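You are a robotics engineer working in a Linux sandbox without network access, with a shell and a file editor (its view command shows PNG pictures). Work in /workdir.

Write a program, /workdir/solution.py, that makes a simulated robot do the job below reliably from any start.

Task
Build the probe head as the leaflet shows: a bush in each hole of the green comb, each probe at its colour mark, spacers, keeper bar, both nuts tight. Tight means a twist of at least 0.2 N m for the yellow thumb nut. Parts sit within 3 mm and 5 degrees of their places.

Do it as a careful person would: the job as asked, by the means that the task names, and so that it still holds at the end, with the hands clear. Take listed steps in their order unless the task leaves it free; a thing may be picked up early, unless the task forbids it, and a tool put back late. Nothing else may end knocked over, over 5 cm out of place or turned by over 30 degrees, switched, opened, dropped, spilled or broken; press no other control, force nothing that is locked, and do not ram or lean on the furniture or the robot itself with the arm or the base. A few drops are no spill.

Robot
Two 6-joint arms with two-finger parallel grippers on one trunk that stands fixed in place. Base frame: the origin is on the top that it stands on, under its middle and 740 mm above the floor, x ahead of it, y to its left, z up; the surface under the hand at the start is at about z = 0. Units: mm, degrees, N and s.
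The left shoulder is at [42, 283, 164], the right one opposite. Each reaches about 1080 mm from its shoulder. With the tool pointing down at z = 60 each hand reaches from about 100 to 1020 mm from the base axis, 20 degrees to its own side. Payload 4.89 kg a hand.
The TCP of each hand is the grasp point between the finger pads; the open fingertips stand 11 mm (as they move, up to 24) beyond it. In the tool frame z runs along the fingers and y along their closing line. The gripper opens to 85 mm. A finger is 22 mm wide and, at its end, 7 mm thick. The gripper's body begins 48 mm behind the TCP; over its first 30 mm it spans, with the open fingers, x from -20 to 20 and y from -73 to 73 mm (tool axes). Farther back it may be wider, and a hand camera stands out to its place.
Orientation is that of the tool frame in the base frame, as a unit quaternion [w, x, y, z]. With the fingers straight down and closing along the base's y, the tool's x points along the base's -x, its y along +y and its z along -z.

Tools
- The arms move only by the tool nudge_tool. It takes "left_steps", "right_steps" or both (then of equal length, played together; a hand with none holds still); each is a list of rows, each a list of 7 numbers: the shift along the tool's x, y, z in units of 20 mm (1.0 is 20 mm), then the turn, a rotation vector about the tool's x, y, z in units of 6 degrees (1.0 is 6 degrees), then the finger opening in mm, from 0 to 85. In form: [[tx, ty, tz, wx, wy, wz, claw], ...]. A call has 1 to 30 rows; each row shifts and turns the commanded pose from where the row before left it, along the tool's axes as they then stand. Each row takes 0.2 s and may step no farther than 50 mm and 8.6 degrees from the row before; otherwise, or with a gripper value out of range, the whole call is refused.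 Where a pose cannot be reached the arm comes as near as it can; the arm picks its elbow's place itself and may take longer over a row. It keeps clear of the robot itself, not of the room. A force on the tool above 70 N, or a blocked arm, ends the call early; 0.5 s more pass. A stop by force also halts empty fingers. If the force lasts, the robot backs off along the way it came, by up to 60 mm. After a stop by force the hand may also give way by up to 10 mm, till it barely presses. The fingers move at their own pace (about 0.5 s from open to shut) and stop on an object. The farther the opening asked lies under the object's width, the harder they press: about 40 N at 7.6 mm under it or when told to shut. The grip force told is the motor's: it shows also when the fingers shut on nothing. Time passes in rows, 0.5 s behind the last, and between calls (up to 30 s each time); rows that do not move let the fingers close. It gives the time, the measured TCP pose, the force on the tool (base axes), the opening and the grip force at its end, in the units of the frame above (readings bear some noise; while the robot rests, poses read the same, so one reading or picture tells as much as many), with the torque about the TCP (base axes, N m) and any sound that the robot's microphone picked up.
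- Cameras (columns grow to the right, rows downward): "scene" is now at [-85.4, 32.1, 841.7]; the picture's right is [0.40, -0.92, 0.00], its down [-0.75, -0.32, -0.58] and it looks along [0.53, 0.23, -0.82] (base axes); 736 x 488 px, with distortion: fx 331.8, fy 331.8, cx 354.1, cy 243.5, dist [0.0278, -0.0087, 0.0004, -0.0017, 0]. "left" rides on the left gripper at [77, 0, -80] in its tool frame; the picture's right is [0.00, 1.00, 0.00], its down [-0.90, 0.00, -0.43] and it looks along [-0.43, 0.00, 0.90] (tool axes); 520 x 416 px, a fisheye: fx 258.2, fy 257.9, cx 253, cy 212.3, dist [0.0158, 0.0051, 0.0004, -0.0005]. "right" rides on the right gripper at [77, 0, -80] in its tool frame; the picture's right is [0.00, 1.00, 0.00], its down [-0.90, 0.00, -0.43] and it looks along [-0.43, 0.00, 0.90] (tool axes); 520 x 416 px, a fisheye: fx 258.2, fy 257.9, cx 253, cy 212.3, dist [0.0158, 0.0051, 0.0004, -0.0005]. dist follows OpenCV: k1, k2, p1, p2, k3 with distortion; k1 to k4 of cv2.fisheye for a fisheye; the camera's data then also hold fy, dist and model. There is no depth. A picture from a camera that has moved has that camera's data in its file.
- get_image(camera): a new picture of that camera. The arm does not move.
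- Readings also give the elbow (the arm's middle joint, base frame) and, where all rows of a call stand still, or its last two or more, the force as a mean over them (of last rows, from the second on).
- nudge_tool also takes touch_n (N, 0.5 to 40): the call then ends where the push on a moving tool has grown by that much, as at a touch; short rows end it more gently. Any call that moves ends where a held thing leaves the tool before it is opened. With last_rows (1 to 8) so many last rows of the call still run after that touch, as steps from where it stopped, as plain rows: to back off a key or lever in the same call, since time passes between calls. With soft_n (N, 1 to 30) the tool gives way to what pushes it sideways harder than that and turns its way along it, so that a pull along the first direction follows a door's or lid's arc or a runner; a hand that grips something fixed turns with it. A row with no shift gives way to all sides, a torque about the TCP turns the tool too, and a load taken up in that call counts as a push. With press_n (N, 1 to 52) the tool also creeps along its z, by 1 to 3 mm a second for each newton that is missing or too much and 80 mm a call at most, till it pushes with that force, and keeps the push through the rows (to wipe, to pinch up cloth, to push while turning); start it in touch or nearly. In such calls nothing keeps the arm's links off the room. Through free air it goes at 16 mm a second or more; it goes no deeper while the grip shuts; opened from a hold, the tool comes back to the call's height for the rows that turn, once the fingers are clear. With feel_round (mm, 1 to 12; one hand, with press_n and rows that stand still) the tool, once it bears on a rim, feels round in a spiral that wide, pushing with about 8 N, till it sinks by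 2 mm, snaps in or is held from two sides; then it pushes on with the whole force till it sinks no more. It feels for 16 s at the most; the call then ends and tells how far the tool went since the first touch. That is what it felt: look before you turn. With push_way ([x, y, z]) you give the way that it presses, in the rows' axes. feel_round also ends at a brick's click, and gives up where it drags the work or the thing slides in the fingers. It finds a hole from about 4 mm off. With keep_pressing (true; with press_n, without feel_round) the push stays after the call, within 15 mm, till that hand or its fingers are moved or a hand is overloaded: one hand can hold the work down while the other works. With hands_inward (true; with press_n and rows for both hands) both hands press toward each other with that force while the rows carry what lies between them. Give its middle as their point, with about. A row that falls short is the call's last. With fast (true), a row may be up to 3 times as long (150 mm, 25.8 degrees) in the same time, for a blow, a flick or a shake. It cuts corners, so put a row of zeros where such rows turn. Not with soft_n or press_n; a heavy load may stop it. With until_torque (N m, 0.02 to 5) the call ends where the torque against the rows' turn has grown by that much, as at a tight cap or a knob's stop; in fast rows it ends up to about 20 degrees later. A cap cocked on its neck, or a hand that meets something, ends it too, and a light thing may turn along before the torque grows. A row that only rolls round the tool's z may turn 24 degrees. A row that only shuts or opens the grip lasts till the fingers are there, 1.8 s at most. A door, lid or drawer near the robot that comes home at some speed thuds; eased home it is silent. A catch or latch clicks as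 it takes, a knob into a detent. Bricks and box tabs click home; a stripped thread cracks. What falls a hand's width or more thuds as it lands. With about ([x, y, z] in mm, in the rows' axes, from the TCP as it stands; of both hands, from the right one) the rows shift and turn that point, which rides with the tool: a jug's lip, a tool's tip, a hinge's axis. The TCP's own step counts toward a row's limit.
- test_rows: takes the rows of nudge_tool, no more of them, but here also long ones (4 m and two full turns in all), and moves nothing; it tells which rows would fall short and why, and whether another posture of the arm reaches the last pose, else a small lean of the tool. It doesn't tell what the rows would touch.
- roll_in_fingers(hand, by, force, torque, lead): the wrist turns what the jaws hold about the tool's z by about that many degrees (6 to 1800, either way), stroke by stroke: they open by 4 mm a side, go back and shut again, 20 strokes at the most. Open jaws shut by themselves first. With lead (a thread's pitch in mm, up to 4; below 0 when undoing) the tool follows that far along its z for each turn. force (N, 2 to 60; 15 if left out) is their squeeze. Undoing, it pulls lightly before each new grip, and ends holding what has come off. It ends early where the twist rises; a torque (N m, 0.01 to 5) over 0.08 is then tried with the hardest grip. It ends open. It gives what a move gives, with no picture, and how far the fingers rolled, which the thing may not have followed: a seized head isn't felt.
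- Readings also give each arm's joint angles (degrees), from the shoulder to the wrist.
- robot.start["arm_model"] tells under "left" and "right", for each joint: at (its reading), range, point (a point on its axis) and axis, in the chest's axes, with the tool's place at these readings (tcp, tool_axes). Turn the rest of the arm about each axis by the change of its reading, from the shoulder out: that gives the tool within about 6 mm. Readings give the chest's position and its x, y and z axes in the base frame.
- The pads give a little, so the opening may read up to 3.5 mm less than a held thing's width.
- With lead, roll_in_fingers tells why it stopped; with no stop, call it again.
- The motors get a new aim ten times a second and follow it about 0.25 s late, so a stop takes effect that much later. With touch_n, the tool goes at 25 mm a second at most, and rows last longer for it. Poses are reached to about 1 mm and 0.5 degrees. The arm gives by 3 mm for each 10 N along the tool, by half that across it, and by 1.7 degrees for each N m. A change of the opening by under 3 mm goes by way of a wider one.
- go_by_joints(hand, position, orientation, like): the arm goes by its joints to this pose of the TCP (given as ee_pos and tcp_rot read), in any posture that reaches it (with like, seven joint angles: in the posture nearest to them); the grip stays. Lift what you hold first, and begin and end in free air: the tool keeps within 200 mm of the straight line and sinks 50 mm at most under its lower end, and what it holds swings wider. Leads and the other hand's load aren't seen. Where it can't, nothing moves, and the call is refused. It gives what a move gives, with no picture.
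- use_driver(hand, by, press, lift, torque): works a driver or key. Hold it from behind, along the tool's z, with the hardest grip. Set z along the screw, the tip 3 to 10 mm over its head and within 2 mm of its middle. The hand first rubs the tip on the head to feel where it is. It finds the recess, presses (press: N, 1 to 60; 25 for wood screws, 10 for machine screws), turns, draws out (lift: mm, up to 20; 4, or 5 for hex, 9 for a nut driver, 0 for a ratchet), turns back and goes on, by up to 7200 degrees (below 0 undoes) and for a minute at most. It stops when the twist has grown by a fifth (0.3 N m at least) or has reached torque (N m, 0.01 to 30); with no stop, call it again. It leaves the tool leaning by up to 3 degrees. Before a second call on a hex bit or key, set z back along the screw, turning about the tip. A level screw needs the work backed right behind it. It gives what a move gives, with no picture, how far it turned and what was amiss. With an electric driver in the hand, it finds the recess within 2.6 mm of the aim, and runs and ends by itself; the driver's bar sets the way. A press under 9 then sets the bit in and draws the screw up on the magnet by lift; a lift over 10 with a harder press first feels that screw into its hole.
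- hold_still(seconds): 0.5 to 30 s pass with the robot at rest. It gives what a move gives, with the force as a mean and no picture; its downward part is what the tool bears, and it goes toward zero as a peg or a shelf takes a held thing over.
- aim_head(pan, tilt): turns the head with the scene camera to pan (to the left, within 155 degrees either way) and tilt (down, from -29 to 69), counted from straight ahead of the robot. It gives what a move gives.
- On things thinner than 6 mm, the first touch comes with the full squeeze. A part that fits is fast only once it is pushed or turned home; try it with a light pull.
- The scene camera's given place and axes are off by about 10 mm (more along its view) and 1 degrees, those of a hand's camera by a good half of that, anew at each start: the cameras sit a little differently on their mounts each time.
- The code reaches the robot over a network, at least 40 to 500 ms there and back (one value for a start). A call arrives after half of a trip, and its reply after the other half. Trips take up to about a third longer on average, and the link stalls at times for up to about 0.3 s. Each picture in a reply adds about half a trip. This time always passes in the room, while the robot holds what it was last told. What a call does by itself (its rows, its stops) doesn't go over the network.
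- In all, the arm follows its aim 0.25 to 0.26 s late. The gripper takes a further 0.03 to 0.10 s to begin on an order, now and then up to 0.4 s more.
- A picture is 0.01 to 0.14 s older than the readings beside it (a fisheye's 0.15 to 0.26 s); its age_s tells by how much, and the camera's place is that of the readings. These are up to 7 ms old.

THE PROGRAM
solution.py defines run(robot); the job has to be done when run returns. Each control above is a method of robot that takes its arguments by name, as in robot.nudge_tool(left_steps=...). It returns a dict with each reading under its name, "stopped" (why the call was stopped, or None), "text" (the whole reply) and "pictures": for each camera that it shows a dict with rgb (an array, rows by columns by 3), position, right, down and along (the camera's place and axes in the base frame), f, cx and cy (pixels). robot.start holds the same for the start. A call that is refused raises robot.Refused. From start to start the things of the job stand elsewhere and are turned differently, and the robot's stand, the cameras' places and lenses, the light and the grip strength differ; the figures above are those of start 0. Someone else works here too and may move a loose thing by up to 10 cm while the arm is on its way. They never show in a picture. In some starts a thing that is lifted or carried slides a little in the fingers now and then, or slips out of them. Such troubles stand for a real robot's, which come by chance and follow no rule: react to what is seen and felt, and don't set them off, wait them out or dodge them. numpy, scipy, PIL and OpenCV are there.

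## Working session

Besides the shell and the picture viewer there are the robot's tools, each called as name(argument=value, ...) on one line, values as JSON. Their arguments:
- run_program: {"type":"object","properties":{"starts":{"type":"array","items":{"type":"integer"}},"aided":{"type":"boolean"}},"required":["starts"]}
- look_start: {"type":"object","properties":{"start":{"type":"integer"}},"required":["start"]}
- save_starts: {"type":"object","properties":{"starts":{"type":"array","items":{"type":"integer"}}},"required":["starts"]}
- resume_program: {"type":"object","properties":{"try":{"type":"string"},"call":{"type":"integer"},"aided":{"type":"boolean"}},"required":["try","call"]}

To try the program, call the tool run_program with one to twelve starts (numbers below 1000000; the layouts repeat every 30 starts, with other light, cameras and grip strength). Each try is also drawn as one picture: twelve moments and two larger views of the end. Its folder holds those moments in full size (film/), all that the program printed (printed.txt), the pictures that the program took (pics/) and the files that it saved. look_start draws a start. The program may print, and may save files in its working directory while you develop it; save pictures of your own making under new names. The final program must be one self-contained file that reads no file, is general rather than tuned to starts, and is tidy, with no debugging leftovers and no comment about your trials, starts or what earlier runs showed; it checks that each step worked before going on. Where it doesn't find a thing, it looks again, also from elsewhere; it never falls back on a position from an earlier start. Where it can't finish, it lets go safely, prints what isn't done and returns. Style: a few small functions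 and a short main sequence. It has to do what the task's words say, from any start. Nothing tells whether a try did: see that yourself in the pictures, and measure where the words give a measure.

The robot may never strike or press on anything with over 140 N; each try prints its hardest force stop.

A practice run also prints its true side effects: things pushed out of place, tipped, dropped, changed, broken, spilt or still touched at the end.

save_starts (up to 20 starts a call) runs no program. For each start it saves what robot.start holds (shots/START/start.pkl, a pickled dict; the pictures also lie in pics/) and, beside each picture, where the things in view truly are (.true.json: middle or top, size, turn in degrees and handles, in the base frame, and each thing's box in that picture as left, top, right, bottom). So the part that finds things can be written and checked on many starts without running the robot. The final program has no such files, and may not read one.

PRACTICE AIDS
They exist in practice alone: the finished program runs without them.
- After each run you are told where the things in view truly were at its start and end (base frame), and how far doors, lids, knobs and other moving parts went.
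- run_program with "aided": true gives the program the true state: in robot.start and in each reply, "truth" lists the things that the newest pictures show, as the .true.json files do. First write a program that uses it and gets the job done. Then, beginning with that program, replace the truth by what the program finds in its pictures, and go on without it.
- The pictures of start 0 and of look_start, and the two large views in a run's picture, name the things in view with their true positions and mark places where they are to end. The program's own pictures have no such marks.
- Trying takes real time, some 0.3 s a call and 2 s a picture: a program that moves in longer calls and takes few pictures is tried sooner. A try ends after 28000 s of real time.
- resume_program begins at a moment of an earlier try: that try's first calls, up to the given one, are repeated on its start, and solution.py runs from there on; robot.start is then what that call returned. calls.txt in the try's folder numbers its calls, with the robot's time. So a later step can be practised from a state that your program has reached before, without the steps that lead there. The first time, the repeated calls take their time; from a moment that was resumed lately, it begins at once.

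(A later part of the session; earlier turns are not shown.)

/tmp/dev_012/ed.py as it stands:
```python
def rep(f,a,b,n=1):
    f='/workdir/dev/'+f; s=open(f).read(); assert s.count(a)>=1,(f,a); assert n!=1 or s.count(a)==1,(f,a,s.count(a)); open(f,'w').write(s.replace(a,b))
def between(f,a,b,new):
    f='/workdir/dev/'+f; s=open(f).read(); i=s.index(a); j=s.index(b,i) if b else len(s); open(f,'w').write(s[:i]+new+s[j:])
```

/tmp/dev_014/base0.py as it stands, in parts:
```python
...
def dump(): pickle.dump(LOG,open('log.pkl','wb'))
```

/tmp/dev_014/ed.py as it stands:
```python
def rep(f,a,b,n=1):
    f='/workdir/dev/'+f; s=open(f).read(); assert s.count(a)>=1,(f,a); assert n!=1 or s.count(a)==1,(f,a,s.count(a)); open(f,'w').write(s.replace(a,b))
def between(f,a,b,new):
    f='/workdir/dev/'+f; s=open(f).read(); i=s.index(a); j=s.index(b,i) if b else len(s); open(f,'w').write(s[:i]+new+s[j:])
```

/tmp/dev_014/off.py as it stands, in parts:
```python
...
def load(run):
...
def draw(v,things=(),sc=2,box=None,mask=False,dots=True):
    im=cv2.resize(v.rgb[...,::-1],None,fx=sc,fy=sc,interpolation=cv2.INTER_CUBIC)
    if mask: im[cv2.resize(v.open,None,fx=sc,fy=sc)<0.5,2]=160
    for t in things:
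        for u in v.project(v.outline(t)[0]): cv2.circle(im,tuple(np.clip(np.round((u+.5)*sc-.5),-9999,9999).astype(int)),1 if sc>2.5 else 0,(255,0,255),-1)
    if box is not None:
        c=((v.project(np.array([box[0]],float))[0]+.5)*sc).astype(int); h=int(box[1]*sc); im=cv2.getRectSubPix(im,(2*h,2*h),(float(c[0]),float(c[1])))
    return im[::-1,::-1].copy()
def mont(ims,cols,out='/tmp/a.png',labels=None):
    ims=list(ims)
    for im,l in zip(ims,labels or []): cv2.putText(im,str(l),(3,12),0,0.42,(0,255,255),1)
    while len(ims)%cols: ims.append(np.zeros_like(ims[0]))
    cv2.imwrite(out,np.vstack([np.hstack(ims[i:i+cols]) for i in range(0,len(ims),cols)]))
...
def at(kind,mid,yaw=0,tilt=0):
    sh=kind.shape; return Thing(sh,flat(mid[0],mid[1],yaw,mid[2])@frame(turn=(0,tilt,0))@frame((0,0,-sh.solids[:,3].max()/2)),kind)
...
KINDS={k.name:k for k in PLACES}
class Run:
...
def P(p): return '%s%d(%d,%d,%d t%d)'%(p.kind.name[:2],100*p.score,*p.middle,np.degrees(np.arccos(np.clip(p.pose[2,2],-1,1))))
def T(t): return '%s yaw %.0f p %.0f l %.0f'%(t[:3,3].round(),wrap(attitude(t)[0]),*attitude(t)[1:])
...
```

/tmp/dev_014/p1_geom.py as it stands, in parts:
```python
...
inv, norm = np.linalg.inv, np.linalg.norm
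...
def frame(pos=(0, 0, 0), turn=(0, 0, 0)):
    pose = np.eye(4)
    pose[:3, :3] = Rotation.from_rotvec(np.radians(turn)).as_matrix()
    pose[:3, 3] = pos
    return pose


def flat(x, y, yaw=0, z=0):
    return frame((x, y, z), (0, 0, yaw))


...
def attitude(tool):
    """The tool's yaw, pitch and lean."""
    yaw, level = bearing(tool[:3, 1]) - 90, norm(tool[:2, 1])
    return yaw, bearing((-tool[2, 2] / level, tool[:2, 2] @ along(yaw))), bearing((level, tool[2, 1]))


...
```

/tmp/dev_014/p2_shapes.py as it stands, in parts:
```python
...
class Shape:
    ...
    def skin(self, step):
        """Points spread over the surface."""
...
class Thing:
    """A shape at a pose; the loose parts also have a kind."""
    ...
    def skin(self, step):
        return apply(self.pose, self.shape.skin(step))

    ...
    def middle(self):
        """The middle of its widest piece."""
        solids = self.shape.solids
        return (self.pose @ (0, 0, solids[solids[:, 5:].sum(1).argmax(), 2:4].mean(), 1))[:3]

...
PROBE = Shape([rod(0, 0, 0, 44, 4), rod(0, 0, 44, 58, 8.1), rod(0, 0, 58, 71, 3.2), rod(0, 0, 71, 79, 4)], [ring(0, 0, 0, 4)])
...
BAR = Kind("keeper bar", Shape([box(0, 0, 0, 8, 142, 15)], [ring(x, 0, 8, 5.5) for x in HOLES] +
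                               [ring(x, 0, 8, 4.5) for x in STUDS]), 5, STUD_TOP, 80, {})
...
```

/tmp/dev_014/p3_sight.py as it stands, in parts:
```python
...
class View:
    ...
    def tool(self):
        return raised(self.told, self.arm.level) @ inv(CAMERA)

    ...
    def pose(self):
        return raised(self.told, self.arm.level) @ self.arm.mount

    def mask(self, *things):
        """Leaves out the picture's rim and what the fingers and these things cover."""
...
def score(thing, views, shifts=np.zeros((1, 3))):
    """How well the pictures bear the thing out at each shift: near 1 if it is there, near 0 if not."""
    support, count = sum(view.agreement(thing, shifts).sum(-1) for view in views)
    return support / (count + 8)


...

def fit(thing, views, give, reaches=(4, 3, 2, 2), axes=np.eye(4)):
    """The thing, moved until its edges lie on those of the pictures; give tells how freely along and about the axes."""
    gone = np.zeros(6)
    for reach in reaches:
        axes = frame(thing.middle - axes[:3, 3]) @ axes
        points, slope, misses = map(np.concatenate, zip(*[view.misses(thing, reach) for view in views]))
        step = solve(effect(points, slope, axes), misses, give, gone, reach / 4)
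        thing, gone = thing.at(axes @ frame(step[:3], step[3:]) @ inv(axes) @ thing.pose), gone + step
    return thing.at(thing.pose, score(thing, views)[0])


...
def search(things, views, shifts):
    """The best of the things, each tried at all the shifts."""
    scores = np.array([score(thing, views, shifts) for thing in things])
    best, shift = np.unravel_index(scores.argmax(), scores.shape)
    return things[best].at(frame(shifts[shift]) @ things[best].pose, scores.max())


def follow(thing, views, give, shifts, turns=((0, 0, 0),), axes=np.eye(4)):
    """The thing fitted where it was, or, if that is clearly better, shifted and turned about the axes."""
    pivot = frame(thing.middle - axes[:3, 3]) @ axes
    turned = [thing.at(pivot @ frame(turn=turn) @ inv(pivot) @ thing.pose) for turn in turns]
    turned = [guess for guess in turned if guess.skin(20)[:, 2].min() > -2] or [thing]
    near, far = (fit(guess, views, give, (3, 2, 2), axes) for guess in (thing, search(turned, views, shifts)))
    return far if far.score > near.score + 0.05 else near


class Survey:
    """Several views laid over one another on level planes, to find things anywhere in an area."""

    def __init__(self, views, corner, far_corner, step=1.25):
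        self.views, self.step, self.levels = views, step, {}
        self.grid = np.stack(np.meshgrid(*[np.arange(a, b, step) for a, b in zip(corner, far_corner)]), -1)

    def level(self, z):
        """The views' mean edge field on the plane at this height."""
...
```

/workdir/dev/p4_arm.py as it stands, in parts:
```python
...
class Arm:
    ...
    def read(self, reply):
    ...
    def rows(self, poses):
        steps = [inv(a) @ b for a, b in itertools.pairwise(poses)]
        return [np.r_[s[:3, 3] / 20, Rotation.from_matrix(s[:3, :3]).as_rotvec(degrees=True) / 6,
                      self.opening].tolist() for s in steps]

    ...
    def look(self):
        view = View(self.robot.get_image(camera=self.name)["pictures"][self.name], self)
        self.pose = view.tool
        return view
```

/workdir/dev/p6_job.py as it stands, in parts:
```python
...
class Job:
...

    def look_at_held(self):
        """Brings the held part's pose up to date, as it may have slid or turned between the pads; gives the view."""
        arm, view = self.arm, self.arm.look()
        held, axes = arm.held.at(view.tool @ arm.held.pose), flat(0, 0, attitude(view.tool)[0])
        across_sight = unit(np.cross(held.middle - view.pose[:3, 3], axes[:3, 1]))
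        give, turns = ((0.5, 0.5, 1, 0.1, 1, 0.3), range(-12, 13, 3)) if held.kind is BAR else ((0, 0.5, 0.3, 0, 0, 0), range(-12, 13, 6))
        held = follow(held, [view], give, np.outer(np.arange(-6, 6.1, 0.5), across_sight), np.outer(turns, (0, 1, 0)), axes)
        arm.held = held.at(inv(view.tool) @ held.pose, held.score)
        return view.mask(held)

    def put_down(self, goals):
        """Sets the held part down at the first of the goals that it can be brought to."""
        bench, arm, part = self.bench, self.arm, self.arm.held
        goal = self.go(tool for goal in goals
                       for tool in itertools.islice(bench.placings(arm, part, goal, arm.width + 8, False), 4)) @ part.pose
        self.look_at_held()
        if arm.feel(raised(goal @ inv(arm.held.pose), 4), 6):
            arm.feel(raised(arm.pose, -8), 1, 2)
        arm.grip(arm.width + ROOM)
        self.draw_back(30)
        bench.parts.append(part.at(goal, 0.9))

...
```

```bash
cd /workdir; export OMP_NUM_THREADS=1; python - <<'E'
exec(open('/workdir/dev/ed.py').read())
between('p3_sight.py','def follow(thing','class Survey','''def follow(thing, views, give, shifts, turns=((0, 0, 0),), axes=np.eye(4), margin=0.05):
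    """The thing fitted where it was, or, if that is better by the margin, shifted and turned about the axes."""
    pivot = frame(thing.middle - axes[:3, 3]) @ axes
    turned = [thing.at(pivot @ frame(turn=turn) @ inv(pivot) @ thing.pose) for turn in turns]
    turned = [guess for guess in turned if guess.skin(20)[:, 2].min() > -2] or [thing]
    near, far = (fit(guess, views, give, (3, 2, 2), axes) for guess in (thing, search(turned, views, shifts)))
    return far if far.score > near.score + margin else near


def follow_held(part, view):
    """A part between the pads as the view shows it: it may have slid along the fingers, and less likely turned."""
    give, axes = (0.5, 0.5, 1, 0.1, 1, 0.3) if part.kind is BAR else (0, 0.5, 0.3, 0, 0, 0), flat(0, 0, attitude(view.tool)[0])
    slides = np.array([[(x, 0, z) for z in np.arange(-7, 14.1, 0.5)] for x in range(-2, 3)]) @ view.tool[:3, :3].T
    part = follow(part, [view], give, slides[2], axes=axes)
    return follow(part, [view], give, np.vstack(slides), np.outer(range(-24, 25, 3), (0, 1, 0)), axes, margin=0.11)


''')
between('p6_job.py','    def look_at_held(self','    def put_down(self','''    def look_at_held(self):
        """Brings the held part's pose up to date; gives the view."""
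        arm, view = self.arm, self.arm.look()
        held = follow_held(arm.held.at(view.tool @ arm.held.pose), view)
        arm.held = held.at(inv(view.tool) @ held.pose, held.score)
        return view.mask(held)

''')
E
cat > /tmp/t23.py <<'E'
exec(open('/workdir/dev/off.py').read())
half=int(sys.argv[1]); D=pickle.load(open(f'/tmp/held{half}.pkl','rb')); r=None; out=[]
def tl(p): return np.degrees(np.arccos(np.clip(abs(p[2,2]),0,1)))
for d in D:
    kind=KINDS[d['kind']]
    if r is None or r.name!=d['run']: r=Run(d['run']); r.name=d['run']
    h=Thing(kind.shape,d['pose0'],kind); rows=[]; flag=False
    for l in d['looks']:
        v=r.view(l['n']); w=follow_held(h.at(v.tool@h.pose),v); h=w.at(inv(v.tool)@w.pose,w.score)
        if not l['truth']: continue
        tt=l['truth']['tilt']; tt=min(tt,180-tt); R=v.tool[:3,:3].T; c=np.array(l['truth']['centre'])
        E=[(abs(tt-tl(p)),*(R@(c-(p@(0,0,kind.length/2,1))[:3]))[[0,2]]) for p in (v.tool@d['pose0'],v.tool@l['est'],w.pose)]
        rows.append('#%d %s s%.2f'%(l['n'],' '.join('(%d,%d,%d)'%tuple(np.round(e)) for e in E),w.score)); out.append((d['kind'],E))
        flag|=E[2][0]>3.4 or abs(E[2][1])>3.4 or abs(E[2][2])>2.9
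    if flag: print(d['run'],d['kind'],' | '.join(rows[:1]+rows[1:][-2:]),flush=True)
pickle.dump(out,open(f'/tmp/res{half}.pkl','wb'))
E
time (python /tmp/t23.py 0 >/tmp/o0 & python /tmp/t23.py 1 >/tmp/o1; wait); cat /tmp/o0 /tmp/o1; python - <<'E'
import pickle,numpy as np
R=pickle.load(open('/tmp/res0.pkl','rb'))+pickle.load(open('/tmp/res1.pkl','rb'))
for k in sorted({r[0] for r in R}):
    E=np.abs(np.array([r[1] for r in R if r[0]==k])); print(k,len(E),[( (E[:,m,0]>3.4).sum(),(E[:,m,1]>3.4).sum(),(E[:,m,2]>2.9).sum()) for m in range(3)])
E
```

```text
012_start1 bush #150 (0,0,0) (0,1,1) (15,0,-6) s0.81 | #152 (0,-1,0) (0,0,1) (15,0,-6) s0.83 | #154 (0,-1,0) (0,0,1) (15,0,-6) s0.83
012_start15 nut #589 (10,2,0) (4,2,-1) (1,4,-4) s0.67
012_start2 black probe #380 (1,-2,0) (1,-1,1) (1,-2,3) s0.52 | #382 (1,-1,0) (1,0,1) (1,-1,3) s0.40
012_start6 bush #210 (2,-1,0) (4,-1,0) (2,-1,3) s0.58 | #227 (13,-2,-5) (19,-2,-6) (7,-2,2) s0.71 | #229 (13,-2,-5) (19,-2,-6) (7,-2,2) s0.71
012_start6 red probe #308 (0,-1,0) (0,-1,0) (0,-1,1) s0.31 | #315 (0,-1,0) (6,-3,0) (6,-1,-1) s0.29 | #317 (0,-1,0) (0,0,1) (6,0,-1) s0.24
013_start1 bush #151 (2,-3,-1) (2,0,1) (2,-2,5) s0.59 | #153 (2,-3,0) (2,0,2) (2,-2,5) s0.62 | #155 (2,-2,-1) (2,1,2) (2,-2,5) s0.60
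013_start13 bush #87 (1,-1,0) (1,0,1) (1,-1,3) s0.58 | #89 (1,-2,-2) (1,-1,1) (1,-2,3) s0.58
013_start13 bush #108 (1,-1,-1) (1,0,0) (1,-1,2) s0.44 | #110 (1,-2,0) (1,0,1) (1,-2,3) s0.53 | #112 (1,-2,-1) (1,0,1) (1,-2,3) s0.55
013_start13 bush #131 (1,-2,-1) (1,0,0) (1,-2,3) s0.48 | #133 (1,-2,0) (1,0,1) (1,-2,4) s0.54 | #135 (1,-2,-1) (1,0,1) (1,-2,3) s0.50
013_start13 bush #155 (0,-2,0) (0,-1,1) (0,-2,3) s0.42 | #157 (0,-2,0) (0,-1,1) (0,-2,3) s0.51 | #159 (0,-2,0) (0,0,1) (0,-2,4) s0.51
013_start13 bush #178 (1,-1,0) (1,0,1) (1,-1,2) s0.41 | #180 (1,-2,0) (1,-1,1) (1,-2,3) s0.50 | #182 (1,-2,0) (1,-1,1) (1,-2,3) s0.52
013_start13 bush #201 (1,-2,-1) (1,0,0) (1,-2,3) s0.47 | #203 (1,-1,-1) (1,1,0) (1,-1,3) s0.51 | #205 (0,-1,-1) (0,1,0) (0,-1,3) s0.56
013_start15 nut #634 (11,3,0) (5,2,0) (2,5,-3) s0.70
013_start18 black probe #359 (1,-2,0) (1,-1,1) (1,-2,3) s0.41 | #366 (0,-1,1) (6,0,1) (0,-1,3) s0.43 | #368 (0,-2,0) (6,0,1) (0,-2,3) s0.44
013_start6 bush #87 (1,-1,0) (11,3,2) (1,-1,1) s0.51 | #104 (6,1,-3) (18,8,0) (0,0,1) s0.64 | #112 (2,0,-5) (10,6,-2) (10,4,0) s0.55
013_start6 red probe #360 (1,-1,9) (1,-4,7) (1,-1,2) s0.34 | #370 (1,-1,8) (5,-5,7) (5,-2,2) s0.40 | #373 (0,-1,8) (6,-3,6) (3,-1,2) s0.43
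014_start1 red probe #280 (1,0,6) (1,-2,4) (1,0,-1) s0.37 | #282 (1,0,6) (1,-2,4) (5,1,-4) s0.45 | #284 (1,0,6) (1,-2,4) (5,1,-4) s0.44
014_start1 keeper bar #520 (4,1,1) (4,0,1) (3,0,1) s0.75 | #526 (3,1,1) (3,0,1) (3,0,1) s0.81 | #528 (4,1,1) (4,1,0) (3,1,1) s0.81
014_start32 black probe #327 (0,-1,0) (0,-1,0) (0,-1,0) s0.34 | #335 (0,-1,0) (0,-1,0) (0,-2,2) s0.38 | #337 (0,-2,0) (0,-1,1) (0,-2,2) s0.39
014_start46 bush #179 (1,0,0) (5,-1,-1) (1,0,0) s0.53 | #194 (18,2,-8) (24,-1,-10) (24,-1,-10) s0.65 | #196 (18,2,-8) (24,-1,-10) (24,-1,-10) s0.65
014_start46 bush #331 (2,-1,-1) (10,-1,-3) (16,-1,-7) s0.78 | #346 (9,2,0) (9,0,-3) (9,1,-5) s0.75 | #348 (9,2,1) (9,0,-2) (9,1,-4) s0.73
012_start12 red probe #262 (0,1,0) (0,1,0) (0,1,1) s0.45 | #267 (0,-1,0) (6,-2,0) (6,0,-3) s0.43 | #269 (0,1,-1) (6,-1,0) (6,1,-3) s0.38
012_start12 red probe #289 (0,0,0) (0,0,0) (0,0,0) s0.36 | #297 (0,0,-1) (0,-1,0) (3,3,-6) s0.40 | #299 (0,0,0) (6,-1,1) (6,2,-4) s0.45
012_start12 red probe #321 (1,0,0) (1,0,-1) (1,0,-1) s0.35 | #329 (1,0,0) (1,0,0) (2,4,-4) s0.41 | #331 (1,1,0) (5,-1,0) (2,4,-5) s0.34
012_start9 nut #672 (37,-1,-3) (37,0,-2) (37,-1,-1) s0.48
013_start14 bush #226 (6,2,0) (6,3,0) (6,3,-1) s0.45 | #249 (14,6,-3) (2,2,-2) (2,2,-2) s0.53 | #251 (23,6,-3) (1,2,-2) (0,2,-2) s0.44
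013_start14 red probe #336 (0,-1,0) (0,0,0) (0,-1,2) s0.40 | #338 (0,-1,0) (0,0,1) (0,-1,3) s0.41 | #340 (0,-1,0) (0,0,0) (0,-1,3) s0.41
013_start14 red probe #360 (0,0,-1) (0,0,0) (0,0,0) s0.43 | #370 (0,0,-1) (0,0,0) (3,3,-5) s0.43 | #372 (1,-1,0) (1,-1,1) (3,3,-5) s0.43
013_start17 black probe #359 (1,3,-1) (5,3,-1) (1,3,-3) s0.38 | #369 (1,2,0) (1,1,-1) (1,2,-3) s0.36 | #371 (1,3,0) (1,1,-1) (1,3,-3) s0.37
013_start3 bush #150 (1,-2,0) (1,0,2) (1,-2,3) s0.53 | #152 (1,-2,0) (1,0,1) (1,-2,3) s0.58 | #154 (1,-1,0) (1,0,1) (1,-1,3) s0.58
013_start3 black probe #344 (0,1,0) (0,1,0) (0,1,0) s0.37 | #373 (14,3,-3) (4,1,-1) (1,1,-2) s0.56 | #375 (14,3,-3) (4,1,-2) (1,1,-2) s0.46
014_start30 black probe #344 (0,-1,0) (0,-1,0) (0,-1,0) s0.33 | #354 (0,-1,0) (0,0,1) (0,-1,3) s0.37 | #356 (0,-2,0) (0,-1,1) (0,-2,3) s0.36
014_start45 red probe #226 (0,1,0) (0,1,0) (0,1,0) s0.37 | #233 (0,1,0) (6,0,-1) (6,0,-1) s0.39 | #235 (0,2,0) (6,0,-1) (6,0,-1) s0.42
014_start45 black probe #349 (0,1,0) (0,1,0) (0,1,0) s0.18 | #358 (1,1,0) (5,-3,0) (5,-3,1) s0.36 | #361 (0,1,0) (18,-3,0) (0,-2,4) s0.37
014_start48 black probe #298 (0,-1,0) (6,1,1) (0,-1,3) s0.39 | #306 (1,-2,0) (1,-1,1) (1,-2,3) s0.39 | #308 (0,-1,0) (0,0,1) (0,-1,3) s0.36
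014_start48 black probe #327 (0,-1,-1) (0,-1,-1) (0,-1,-1) s0.37 | #335 (0,-1,-2) (6,1,-1) (3,-4,-10) s0.36 | #337 (0,-1,-1) (6,1,0) (0,-2,4) s0.47
black probe 325 [(np.int64(9), np.int64(0), np.int64(8)), (np.int64(69), np.int64(0), np.int64(2)), (np.int64(6), np.int64(2), np.int64(17))]
bush 617 [(np.int64(33), np.int64(13), np.int64(19)), (np.int64(45), np.int64(10), np.int64(15)), (np.int64(19), np.int64(3), np.int64(29))]
keeper bar 109 [(np.int64(2), np.int64(1), np.int64(6)), (np.int64(2), np.int64(0), np.int64(0)), (np.int64(2), np.int64(0), np.int64(0))]
nut 92 [(np.int64(3), np.int64(0), np.int64(1)), (np.int64(7), np.int64(0), np.int64(0)), (np.int64(1), np.int64(2), np.int64(2))]
red probe 302 [(np.int64(0), np.int64(0), np.int64(9)), (np.int64(34), np.int64(3), np.int64(9)), (np.int64(19), np.int64(5), np.int64(15))]
spacer 161 [(np.int64(0), np.int64(0), np.int64(6)), (np.int64(3), np.int64(3), np.int64(6)), (np.int64(0), np.int64(0), np.int64(0))]
real	1m45.201s
user	3m23.210s
sys	0m1.408s
```

```bash
cd /workdir; export OMP_NUM_THREADS=1; python - <<'E'
exec(open('/workdir/dev/ed.py').read())
rep('p3_sight.py','axes=np.eye(4), margin=0.05):\n    """The thing fitted where it was, or, if that is better by the margin, shifted','axes=np.eye(4)):\n    """The thing fitted where it was, or, if that is clearly better, shifted')
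rep('p3_sight.py','near.score + margin','near.score + 0.05')
between('p3_sight.py','def follow_held','class Survey','''def follow_held(part, view):
    """A part between the pads as the view shows it: it may have slid along the fingers, and less likely turned."""
    give = (0.5, 0.5, 1, 0.1, 1, 0.3) if part.kind is BAR else (0, 0.5, 0.3, 0, 0, 0)
    axes = flat(*part.middle[:2], attitude(view.tool)[0], part.middle[2])
    slides = np.array([(x, 0, z) for x in (-1, 0, 1) for z in np.arange(-7, 14.1, 0.5)])
    turned = [part.at(axes @ frame(turn=(0, turn, 0)) @ inv(axes) @ part.pose) for turn in range(-24, 25, 3)]
    still, slid, swung = (search(parts, [view], shifts @ view.tool[:3, :3].T) for parts, shifts in (
        ([part], slides[np.abs(slides[:, 2]) <= 1]), ([part], slides), (turned, slides)))
    part = swung if swung.score > slid.score + 0.11 else slid if slid.score > still.score + 0.05 else part
    return fit(part, [view], give, (3, 2, 2), axes)


''')
E
time (python /tmp/t23.py 0 >/tmp/o0 & python /tmp/t23.py 1 >/tmp/o1; wait); cat /tmp/o0 /tmp/o1; cat > /tmp/t24.py <<'E'
import pickle,numpy as np
R=pickle.load(open('/tmp/res0.pkl','rb'))+pickle.load(open('/tmp/res1.pkl','rb'))
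for k in sorted({r[0] for r in R}):
    E=np.abs(np.array([r[1] for r in R if r[0]==k])); print(k,len(E),[( int((E[:,m,0]>3.4).sum()),int((E[:,m,1]>3.4).sum()),int((E[:,m,2]>2.9).sum())) for m in range(3)])
E
python /tmp/t24.py
```

```text
012_start1 bush #150 (0,0,0) (0,1,1) (0,1,0) s0.62 | #152 (0,-1,0) (0,0,1) (15,0,-6) s0.83 | #154 (0,-1,0) (0,0,1) (15,0,-6) s0.83
012_start15 nut #589 (10,2,0) (4,2,-1) (1,3,-3) s0.67
012_start6 bush #210 (2,-1,0) (4,-1,0) (2,0,2) s0.58 | #227 (13,-2,-5) (19,-2,-6) (13,-1,-3) s0.55 | #229 (13,-2,-5) (19,-2,-6) (13,-1,-3) s0.55
013_start1 bush #151 (2,-3,-1) (2,0,1) (2,-2,4) s0.63 | #153 (2,-3,0) (2,0,2) (2,-2,4) s0.66 | #155 (2,-2,-1) (2,1,2) (2,-1,4) s0.64
013_start15 nut #634 (11,3,0) (5,2,0) (2,4,-2) s0.68
013_start6 bush #87 (1,-1,0) (11,3,2) (1,-1,0) s0.44 | #104 (6,1,-3) (18,8,0) (0,0,0) s0.65 | #112 (2,0,-5) (10,6,-2) (10,4,1) s0.53
014_start1 bush #153 (21,5,9) (9,1,5) (3,0,0) s0.67 | #158 (15,5,9) (3,0,3) (3,0,1) s0.68 | #160 (16,5,9) (2,0,3) (4,0,0) s0.67
014_start1 black probe #379 (1,0,4) (5,0,3) (1,0,4) s0.14 | #382 (1,0,3) (5,0,2) (1,0,3) s0.15 | #384 (1,-1,4) (5,-1,3) (1,-1,4) s0.14
014_start1 keeper bar #520 (4,1,1) (4,0,1) (4,0,1) s0.75 | #526 (3,1,1) (3,0,1) (3,0,1) s0.80 | #528 (4,1,1) (4,1,0) (4,1,0) s0.81
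014_start46 bush #179 (1,0,0) (5,-1,-1) (1,0,0) s0.53 | #194 (18,2,-8) (24,-1,-10) (18,2,-8) s0.28 | #196 (18,2,-8) (24,-1,-10) (18,2,-8) s0.28
014_start46 bush #331 (2,-1,-1) (10,-1,-3) (2,0,-2) s0.24 | #346 (9,2,0) (9,0,-3) (9,1,-5) s0.76 | #348 (9,2,1) (9,0,-2) (9,1,-4) s0.73
012_start9 black probe #359 (0,-1,0) (6,1,1) (0,-1,0) s0.39 | #382 (16,0,-4) (8,-2,0) (2,-2,3) s0.44 | #384 (16,1,-5) (4,1,-1) (2,-2,2) s0.36
012_start9 nut #672 (37,-1,-3) (37,0,-2) (37,-1,-3) s0.28
013_start14 bush #226 (6,2,0) (6,3,0) (6,3,0) s0.45 | #249 (14,6,-3) (2,2,-2) (2,2,-2) s0.53 | #251 (23,6,-3) (1,2,-2) (0,2,-2) s0.44
013_start3 black probe #344 (0,1,0) (0,1,0) (0,1,0) s0.36 | #373 (14,3,-3) (4,1,-1) (4,0,-1) s0.52 | #375 (14,3,-3) (4,1,-2) (4,1,-1) s0.45
014_start45 black probe #349 (0,1,0) (0,1,0) (0,1,0) s0.17 | #358 (1,1,0) (5,-3,0) (8,-1,-1) s0.21 | #361 (0,1,0) (18,-3,0) (15,-1,-1) s0.26
black probe 325 [(9, 0, 8), (69, 0, 2), (7, 0, 4)]
bush 617 [(33, 13, 19), (45, 10, 15), (18, 3, 16)]
keeper bar 109 [(2, 1, 6), (2, 0, 0), (2, 0, 0)]
nut 92 [(3, 0, 1), (7, 0, 0), (1, 2, 2)]
red probe 302 [(0, 0, 9), (34, 3, 9), (0, 0, 0)]
spacer 161 [(0, 0, 6), (3, 3, 6), (0, 0, 0)]
real	1m36.370s
user	3m2.027s
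sys	0m1.272s
```

```bash
cd /workdir; export OMP_NUM_THREADS=1; rm -f /tmp/a.png; python - <<'E'
exec(open('/workdir/dev/off.py').read())
D=pickle.load(open('/tmp/held0.pkl','rb'))+pickle.load(open('/tmp/held1.pkl','rb'))
ims=[];L=[]
for run,ns in (('014_start45',(349,358,361,226)),('014_start1',(347,379))):
    r=Run(run)
    for n in ns:
        d=next(d for d in D if d['run']==run and any(l['n']==n for l in d['looks'])); v=r.view(n); k=KINDS[d['kind']]; h=Thing(k.shape,v.tool@d['pose0'],k)
        print(run,n,v.noise,score(h,[v]),[l['n'] for l in d['looks']]); c=(h.pose@(0,0,48,1))[:3]
        ims+=[draw(v,[],2.6,(c,75)),draw(v,[h],2.6,(c,75))]; L+=[n,n]
mont(ims,4,labels=L)
E
```

```text
014_start45 349 0.0038605888839811087 [0.16] [349, 351, 354, 356, 358, 361]
014_start45 358 0.003882231656461954 [0.2] [349, 351, 354, 356, 358, 361]
014_start45 361 0.003949729260057211 [0.17] [349, 351, 354, 356, 358, 361]
014_start45 226 0.004000660497695208 [0.32] [226, 228, 231, 233, 235]
014_start1 347 0.00501633994281292 [0.34] [347, 349, 352, 355, 357, 359]
014_start1 379 0.0051608276553452015 [0.15] [379, 382, 384]
```

View /tmp/a.png

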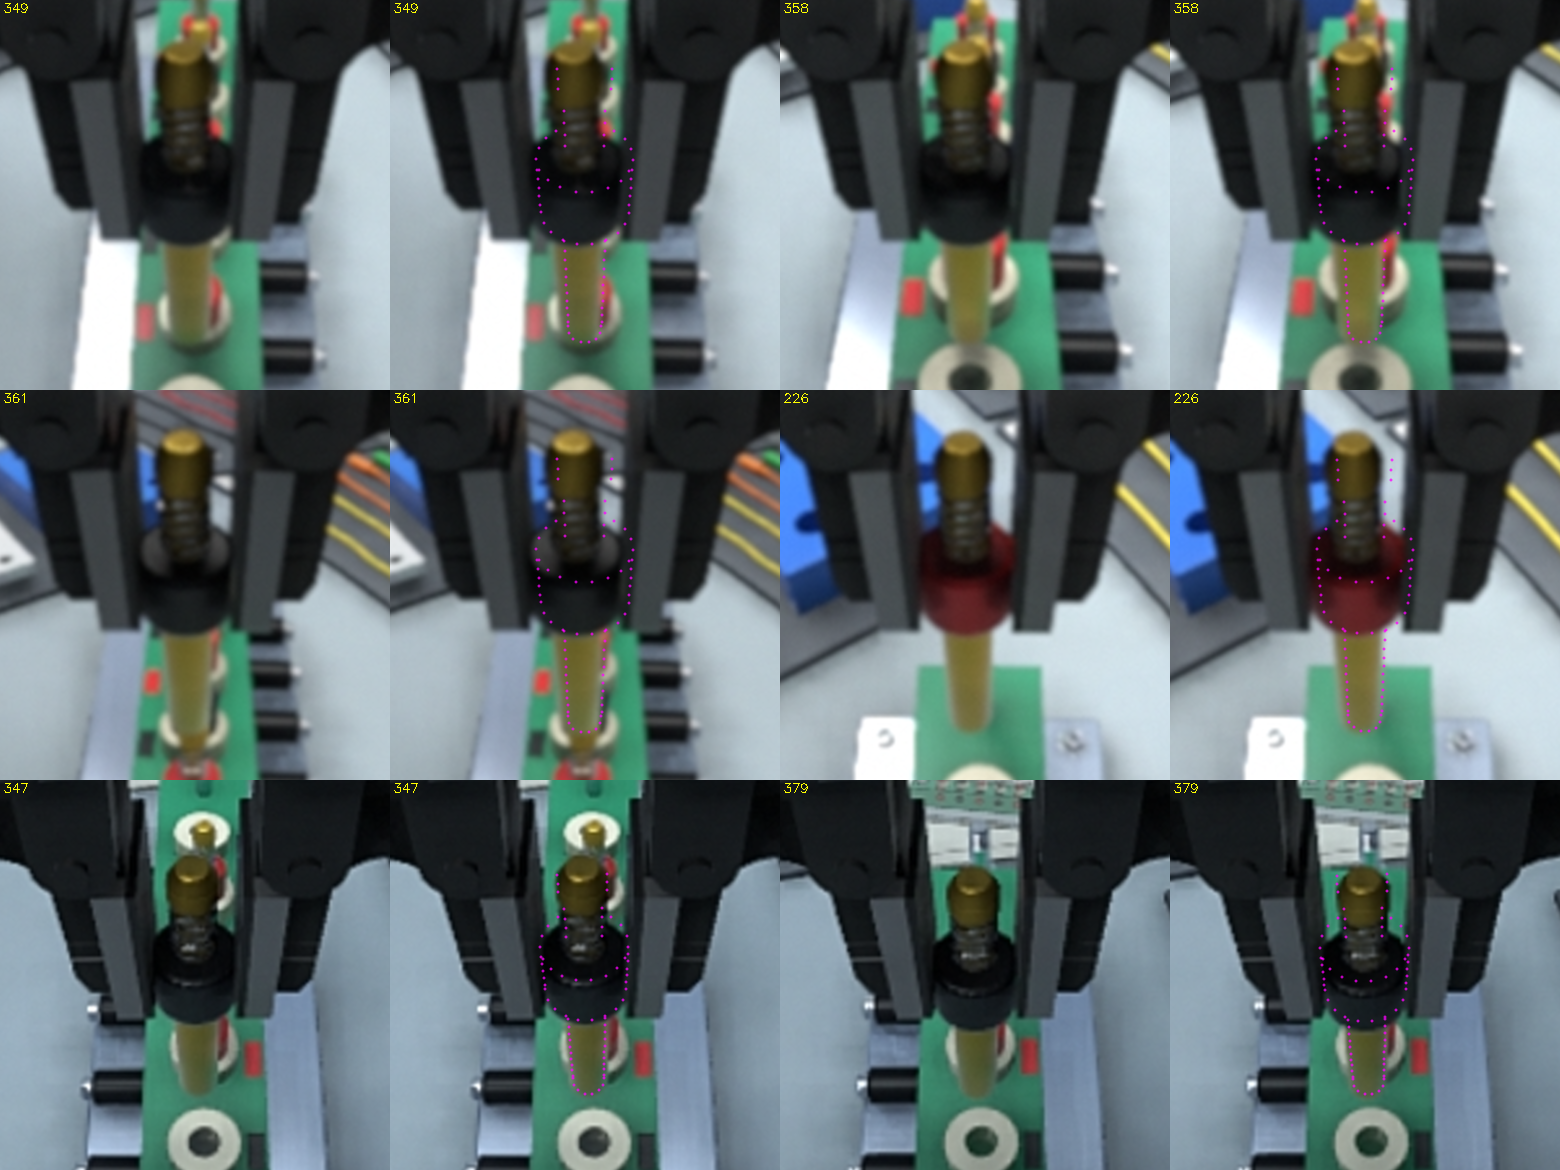

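```bash
cd /workdir; export OMP_NUM_THREADS=1; python - <<'E'
exec(open('/workdir/dev/ed.py').read())
between('p3_sight.py','def follow_held','class Survey','''def follow_held(part, view):
    """A part between the pads as the view shows it: it may have slid along the fingers, and less likely turned."""
    give = (0.5, 0.5, 1, 0.1, 1, 0.3) if part.kind is BAR else (0, 0.5, 0.3, 0.5 * (part.kind.shape is PROBE), 0, 0)
    axes = flat(*part.middle[:2], attitude(view.tool)[0], part.middle[2])
    part = fit(part, [view], np.multiply(give, (0, 1, 0, 1, 0, 1)), (4, 3, 2), axes)
    slides = np.array([(x, 0, z) for x in (-1, 0, 1) for z in np.arange(-7, 14.1, 0.5)])
    turned = [part.at(axes @ frame(turn=(0, turn, 0)) @ inv(axes) @ part.pose) for turn in range(-24, 25, 3)]
    still, slid, swung = (search(parts, [view], shifts @ view.tool[:3, :3].T) for parts, shifts in (
        ([part], slides[np.abs(slides[:, 2]) <= 1]), ([part], slides), (turned, slides)))
    part = swung if swung.score > slid.score + 0.11 else slid if slid.score > still.score + 0.05 else part
    return fit(part, [view], give, (3, 2, 2), axes)


''')
E
sed -i "s/rows.append('#%d %s s%.2f'%(l\['n'\],' '.join('(%d,%d,%d)'%tuple(np.round(e)) for e in E),w.score)); out.append((d\['kind'\],E))/rows.append('#%d %s s%.2f'%(l['n'],' '.join('(%d,%d,%d)'%tuple(np.round(e)) for e in E),w.score)); out.append((d['kind'],E,w.score,np.degrees(h.pose[1,2]),d['run']))/" /tmp/t23.py
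time (python /tmp/t23.py 0 >/tmp/o0 & python /tmp/t23.py 1 >/tmp/o1; wait); cat /tmp/o0 /tmp/o1; python /tmp/t24.py; python - <<'E'
import pickle,numpy as np
R=pickle.load(open('/tmp/res0.pkl','rb'))+pickle.load(open('/tmp/res1.pkl','rb'))
for run in sorted({r[4] for r in R}):
    x=np.array([r[2:4] for r in R if r[4]==run and 'probe' in r[0]])
    if len(x): print(run,x.mean(0).round(2),x.std(0).round(2),end=' ; ')
E
```

```text
012_start1 bush #150 (0,0,0) (0,1,1) (0,1,0) s0.61 | #152 (0,-1,0) (0,0,1) (15,0,-6) s0.83 | #154 (0,-1,0) (0,0,1) (15,0,-6) s0.83
012_start15 nut #589 (10,2,0) (4,2,-1) (1,3,-3) s0.67
012_start6 bush #210 (2,-1,0) (4,-1,0) (2,0,2) s0.58 | #227 (13,-2,-5) (19,-2,-6) (13,-1,-3) s0.55 | #229 (13,-2,-5) (19,-2,-6) (13,0,-3) s0.56
013_start1 bush #151 (2,-3,-1) (2,0,1) (2,-2,4) s0.63 | #153 (2,-3,0) (2,0,2) (2,-2,4) s0.66 | #155 (2,-2,-1) (2,1,2) (2,-1,4) s0.64
013_start15 nut #634 (11,3,0) (5,2,0) (2,4,-2) s0.68
013_start6 bush #87 (1,-1,0) (11,3,2) (1,-1,0) s0.43 | #104 (6,1,-3) (18,8,0) (0,0,0) s0.65 | #112 (2,0,-5) (10,6,-2) (10,4,1) s0.53
014_start1 bush #153 (21,5,9) (9,1,5) (3,0,0) s0.67 | #158 (15,5,9) (3,0,3) (3,0,1) s0.68 | #160 (16,5,9) (2,0,3) (4,0,0) s0.67
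014_start1 black probe #379 (1,0,4) (5,0,3) (1,0,4) s0.12 | #382 (1,0,3) (5,0,2) (1,0,3) s0.13 | #384 (1,-1,4) (5,-1,3) (1,-1,4) s0.12
014_start1 keeper bar #520 (4,1,1) (4,0,1) (4,0,1) s0.75 | #526 (3,1,1) (3,0,1) (3,0,1) s0.81 | #528 (4,1,1) (4,1,0) (4,1,1) s0.81
014_start46 bush #179 (1,0,0) (5,-1,-1) (1,0,0) s0.53 | #194 (18,2,-8) (24,-1,-10) (18,2,-8) s0.28 | #196 (18,2,-8) (24,-1,-10) (18,1,-10) s0.55
014_start46 bush #331 (2,-1,-1) (10,-1,-3) (2,0,-2) s0.24 | #346 (9,2,0) (9,0,-3) (9,1,-5) s0.76 | #348 (9,2,1) (9,0,-2) (9,1,-4) s0.73
012_start9 nut #672 (37,-1,-3) (37,0,-2) (37,-1,-3) s0.26
013_start14 bush #226 (6,2,0) (6,3,0) (6,3,0) s0.45 | #249 (14,6,-3) (2,2,-2) (2,2,-2) s0.53 | #251 (23,6,-3) (1,2,-2) (0,2,-2) s0.44
013_start3 black probe #344 (0,1,0) (0,1,0) (0,1,0) s0.36 | #373 (14,3,-3) (4,1,-1) (4,-1,1) s0.53 | #375 (14,3,-3) (4,1,-2) (4,0,1) s0.44
black probe 325 [(9, 0, 8), (69, 0, 2), (5, 0, 3)]
bush 617 [(33, 13, 19), (45, 10, 15), (18, 3, 16)]
keeper bar 109 [(2, 1, 6), (2, 0, 0), (2, 0, 0)]
nut 92 [(3, 0, 1), (7, 0, 0), (1, 2, 2)]
red probe 302 [(0, 0, 9), (34, 3, 9), (0, 0, 0)]
spacer 161 [(0, 0, 6), (3, 3, 6), (0, 0, 0)]
012_start11 [0.39 0.07] [0.06 0.32] ; 012_start12 [0.35 0.37] [0.04 0.32] ; 012_start15 [0.41 0.22] [0.04 0.28] ; 012_start19 [0.42 0.22] [0.03 0.25] ; 012_start2 [0.37 0.02] [0.04 0.28] ; 012_start5 [0.38 0.3 ] [0.04 0.21] ; 012_start6 [ 0.33 -0.03] [0.06 0.23] ; 012_start9 [0.41 0.15] [0.05 0.34] ; 013_start10 [0.42 0.33] [0.04 0.27] ; 013_start13 [0.38 0.09] [0.02 0.25] ; 013_start14 [0.39 0.41] [0.04 0.32] ; 013_start15 [ 0.4  -0.24] [0.04 0.23] ; 013_start17 [ 0.36 -0.11] [0.06 0.4 ] ; 013_start18 [ 0.36 -0.34] [0.04 0.27] ; 013_start3 [0.44 0.03] [0.06 0.22] ; 013_start4 [0.42 0.01] [0.03 0.26] ; 013_start5 [0.38 0.11] [0.04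 0.43] ; 013_start6 [0.35 0.01] [0.05 0.26] ; 013_start8 [0.38 0.39] [0.05 0.29] ; 014_start1 [0.34 0.16] [0.1  0.33] ; 014_start30 [ 0.35 -0.12] [0.04 0.32] ; 014_start32 [ 0.38 -0.08] [0.04 0.3 ] ; 014_start37 [0.41 0.17] [0.03 0.21] ; 014_start39 [ 0.42 -0.21] [0.04 0.26] ; 014_start41 [0.41 0.25] [0.03 0.27] ; 014_start42 [0.35 0.25] [0.08 0.49] ; 014_start45 [ 0.35 -0.38] [0.07 0.66] ; 014_start46 [0.38 0.15] [0.04 0.35] ; 014_start48 [0.35 0.37] [0.04 0.3 ] ; 014_start49 [0.38 0.12] [0.04 0.29] ; 014_start6 [ 0.34 -0.03] [0.04 0.18] ; 
real	1m31.470s
user	2m59.254s
sys	0m0.969s
```

```bash
cd /workdir; export OMP_NUM_THREADS=1; rm -f /tmp/a.png; cat > /tmp/t25.py <<'E'
exec(open('/workdir/dev/off.py').read())
D=pickle.load(open('/tmp/held0.pkl','rb'))+pickle.load(open('/tmp/held1.pkl','rb'))
ims=[];L=[]
for run,ns in eval(sys.argv[1]):
    r=Run(run)
    for n in ns:
        d=next(d for d in D if d['run']==run and any(l['n']==n for l in d['looks'])); v=r.view(n); k=KINDS[d['kind']]; h=Thing(k.shape,v.tool@d['pose0'],k); f=follow_held(h,v)
        print(run,n,T(v.tool),score(h,[v]),P(h),P(f),next(l for l in d['looks'] if l['n']==n)['truth']); c=(h.pose@(0,0,k.length/2,1))[:3]
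        ims+=[draw(v,[h],2.6,(c,75)),draw(v,[f],2.6,(c,75))]; L+=[n,n]
mont(ims,4,labels=L)
E
python /tmp/t25.py "(('012_start1',(152,)),('014_start46',(194,331,346)),('013_start1',(151,)),('012_start6',(227,)))"
```

```text
012_start1 152 [279.  64. 103.] yaw 172 p -62 l -0 [0.33] bu0(297,61,93 t0) bu77(297,60,92 t15) {'name': 'insulating bush', 'centre': [297.0, 61.0, 79.0], 'size': [24.0, 24.0, 38.0], 'yaw': -166.0, 'tilt': 0, 'foot_top_z': [60.0, 98.0]}
014_start46 194 [270. 195. 119.] yaw -2 p -34 l -0 [0.28] bu0(265,194,94 t5) bu57(263,194,93 t5) {'name': 'insulating bush', 'centre': [269.0, 194.0, 88.0], 'size': [24.0, 24.0, 38.0], 'yaw': -79.0, 'tilt': 24, 'foot_top_z': [65.0, 111.0]}
014_start46 331 [284. 193. 184.] yaw -1 p -63 l 0 [0.21] bu0(264,193,174 t0) bu24(264,194,174 t0) {'name': 'insulating bush', 'centre': [266.0, 193.0, 161.0], 'size': [24.0, 24.0, 38.0], 'yaw': -69.0, 'tilt': 2, 'foot_top_z': [141.0, 181.0]}
014_start46 346 [279. 195. 109.] yaw -2 p -45 l 0 [0.31] bu0(263,195,93 t17) bu76(263,195,94 t0) {'name': 'insulating bush', 'centre': [266.0, 195.0, 82.0], 'size': [24.0, 24.0, 38.0], 'yaw': -69.0, 'tilt': 9, 'foot_top_z': [61.0, 103.0]}
013_start1 151 [279.  54. 184.] yaw -158 p -68 l -0 [0.16] bu0(297,60,177 t0) bu63(293,59,177 t0) {'name': 'insulating bush', 'centre': [296.0, 60.0, 161.0], 'size': [24.0, 24.0, 38.0], 'yaw': -135.0, 'tilt': 2, 'foot_top_z': [141.0, 180.0]}
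012_start6 227 [316. 113. 118.] yaw -9 p -34 l -0 [0.32] bu0(310,113,94 t6) bu32(310,113,94 t6) {'name': 'insulating bush', 'centre': [316.0, 114.0, 84.0], 'size': [24.0, 24.0, 38.0], 'yaw': 61.0, 'tilt': 19, 'foot_top_z': [61.0, 107.0]}
```

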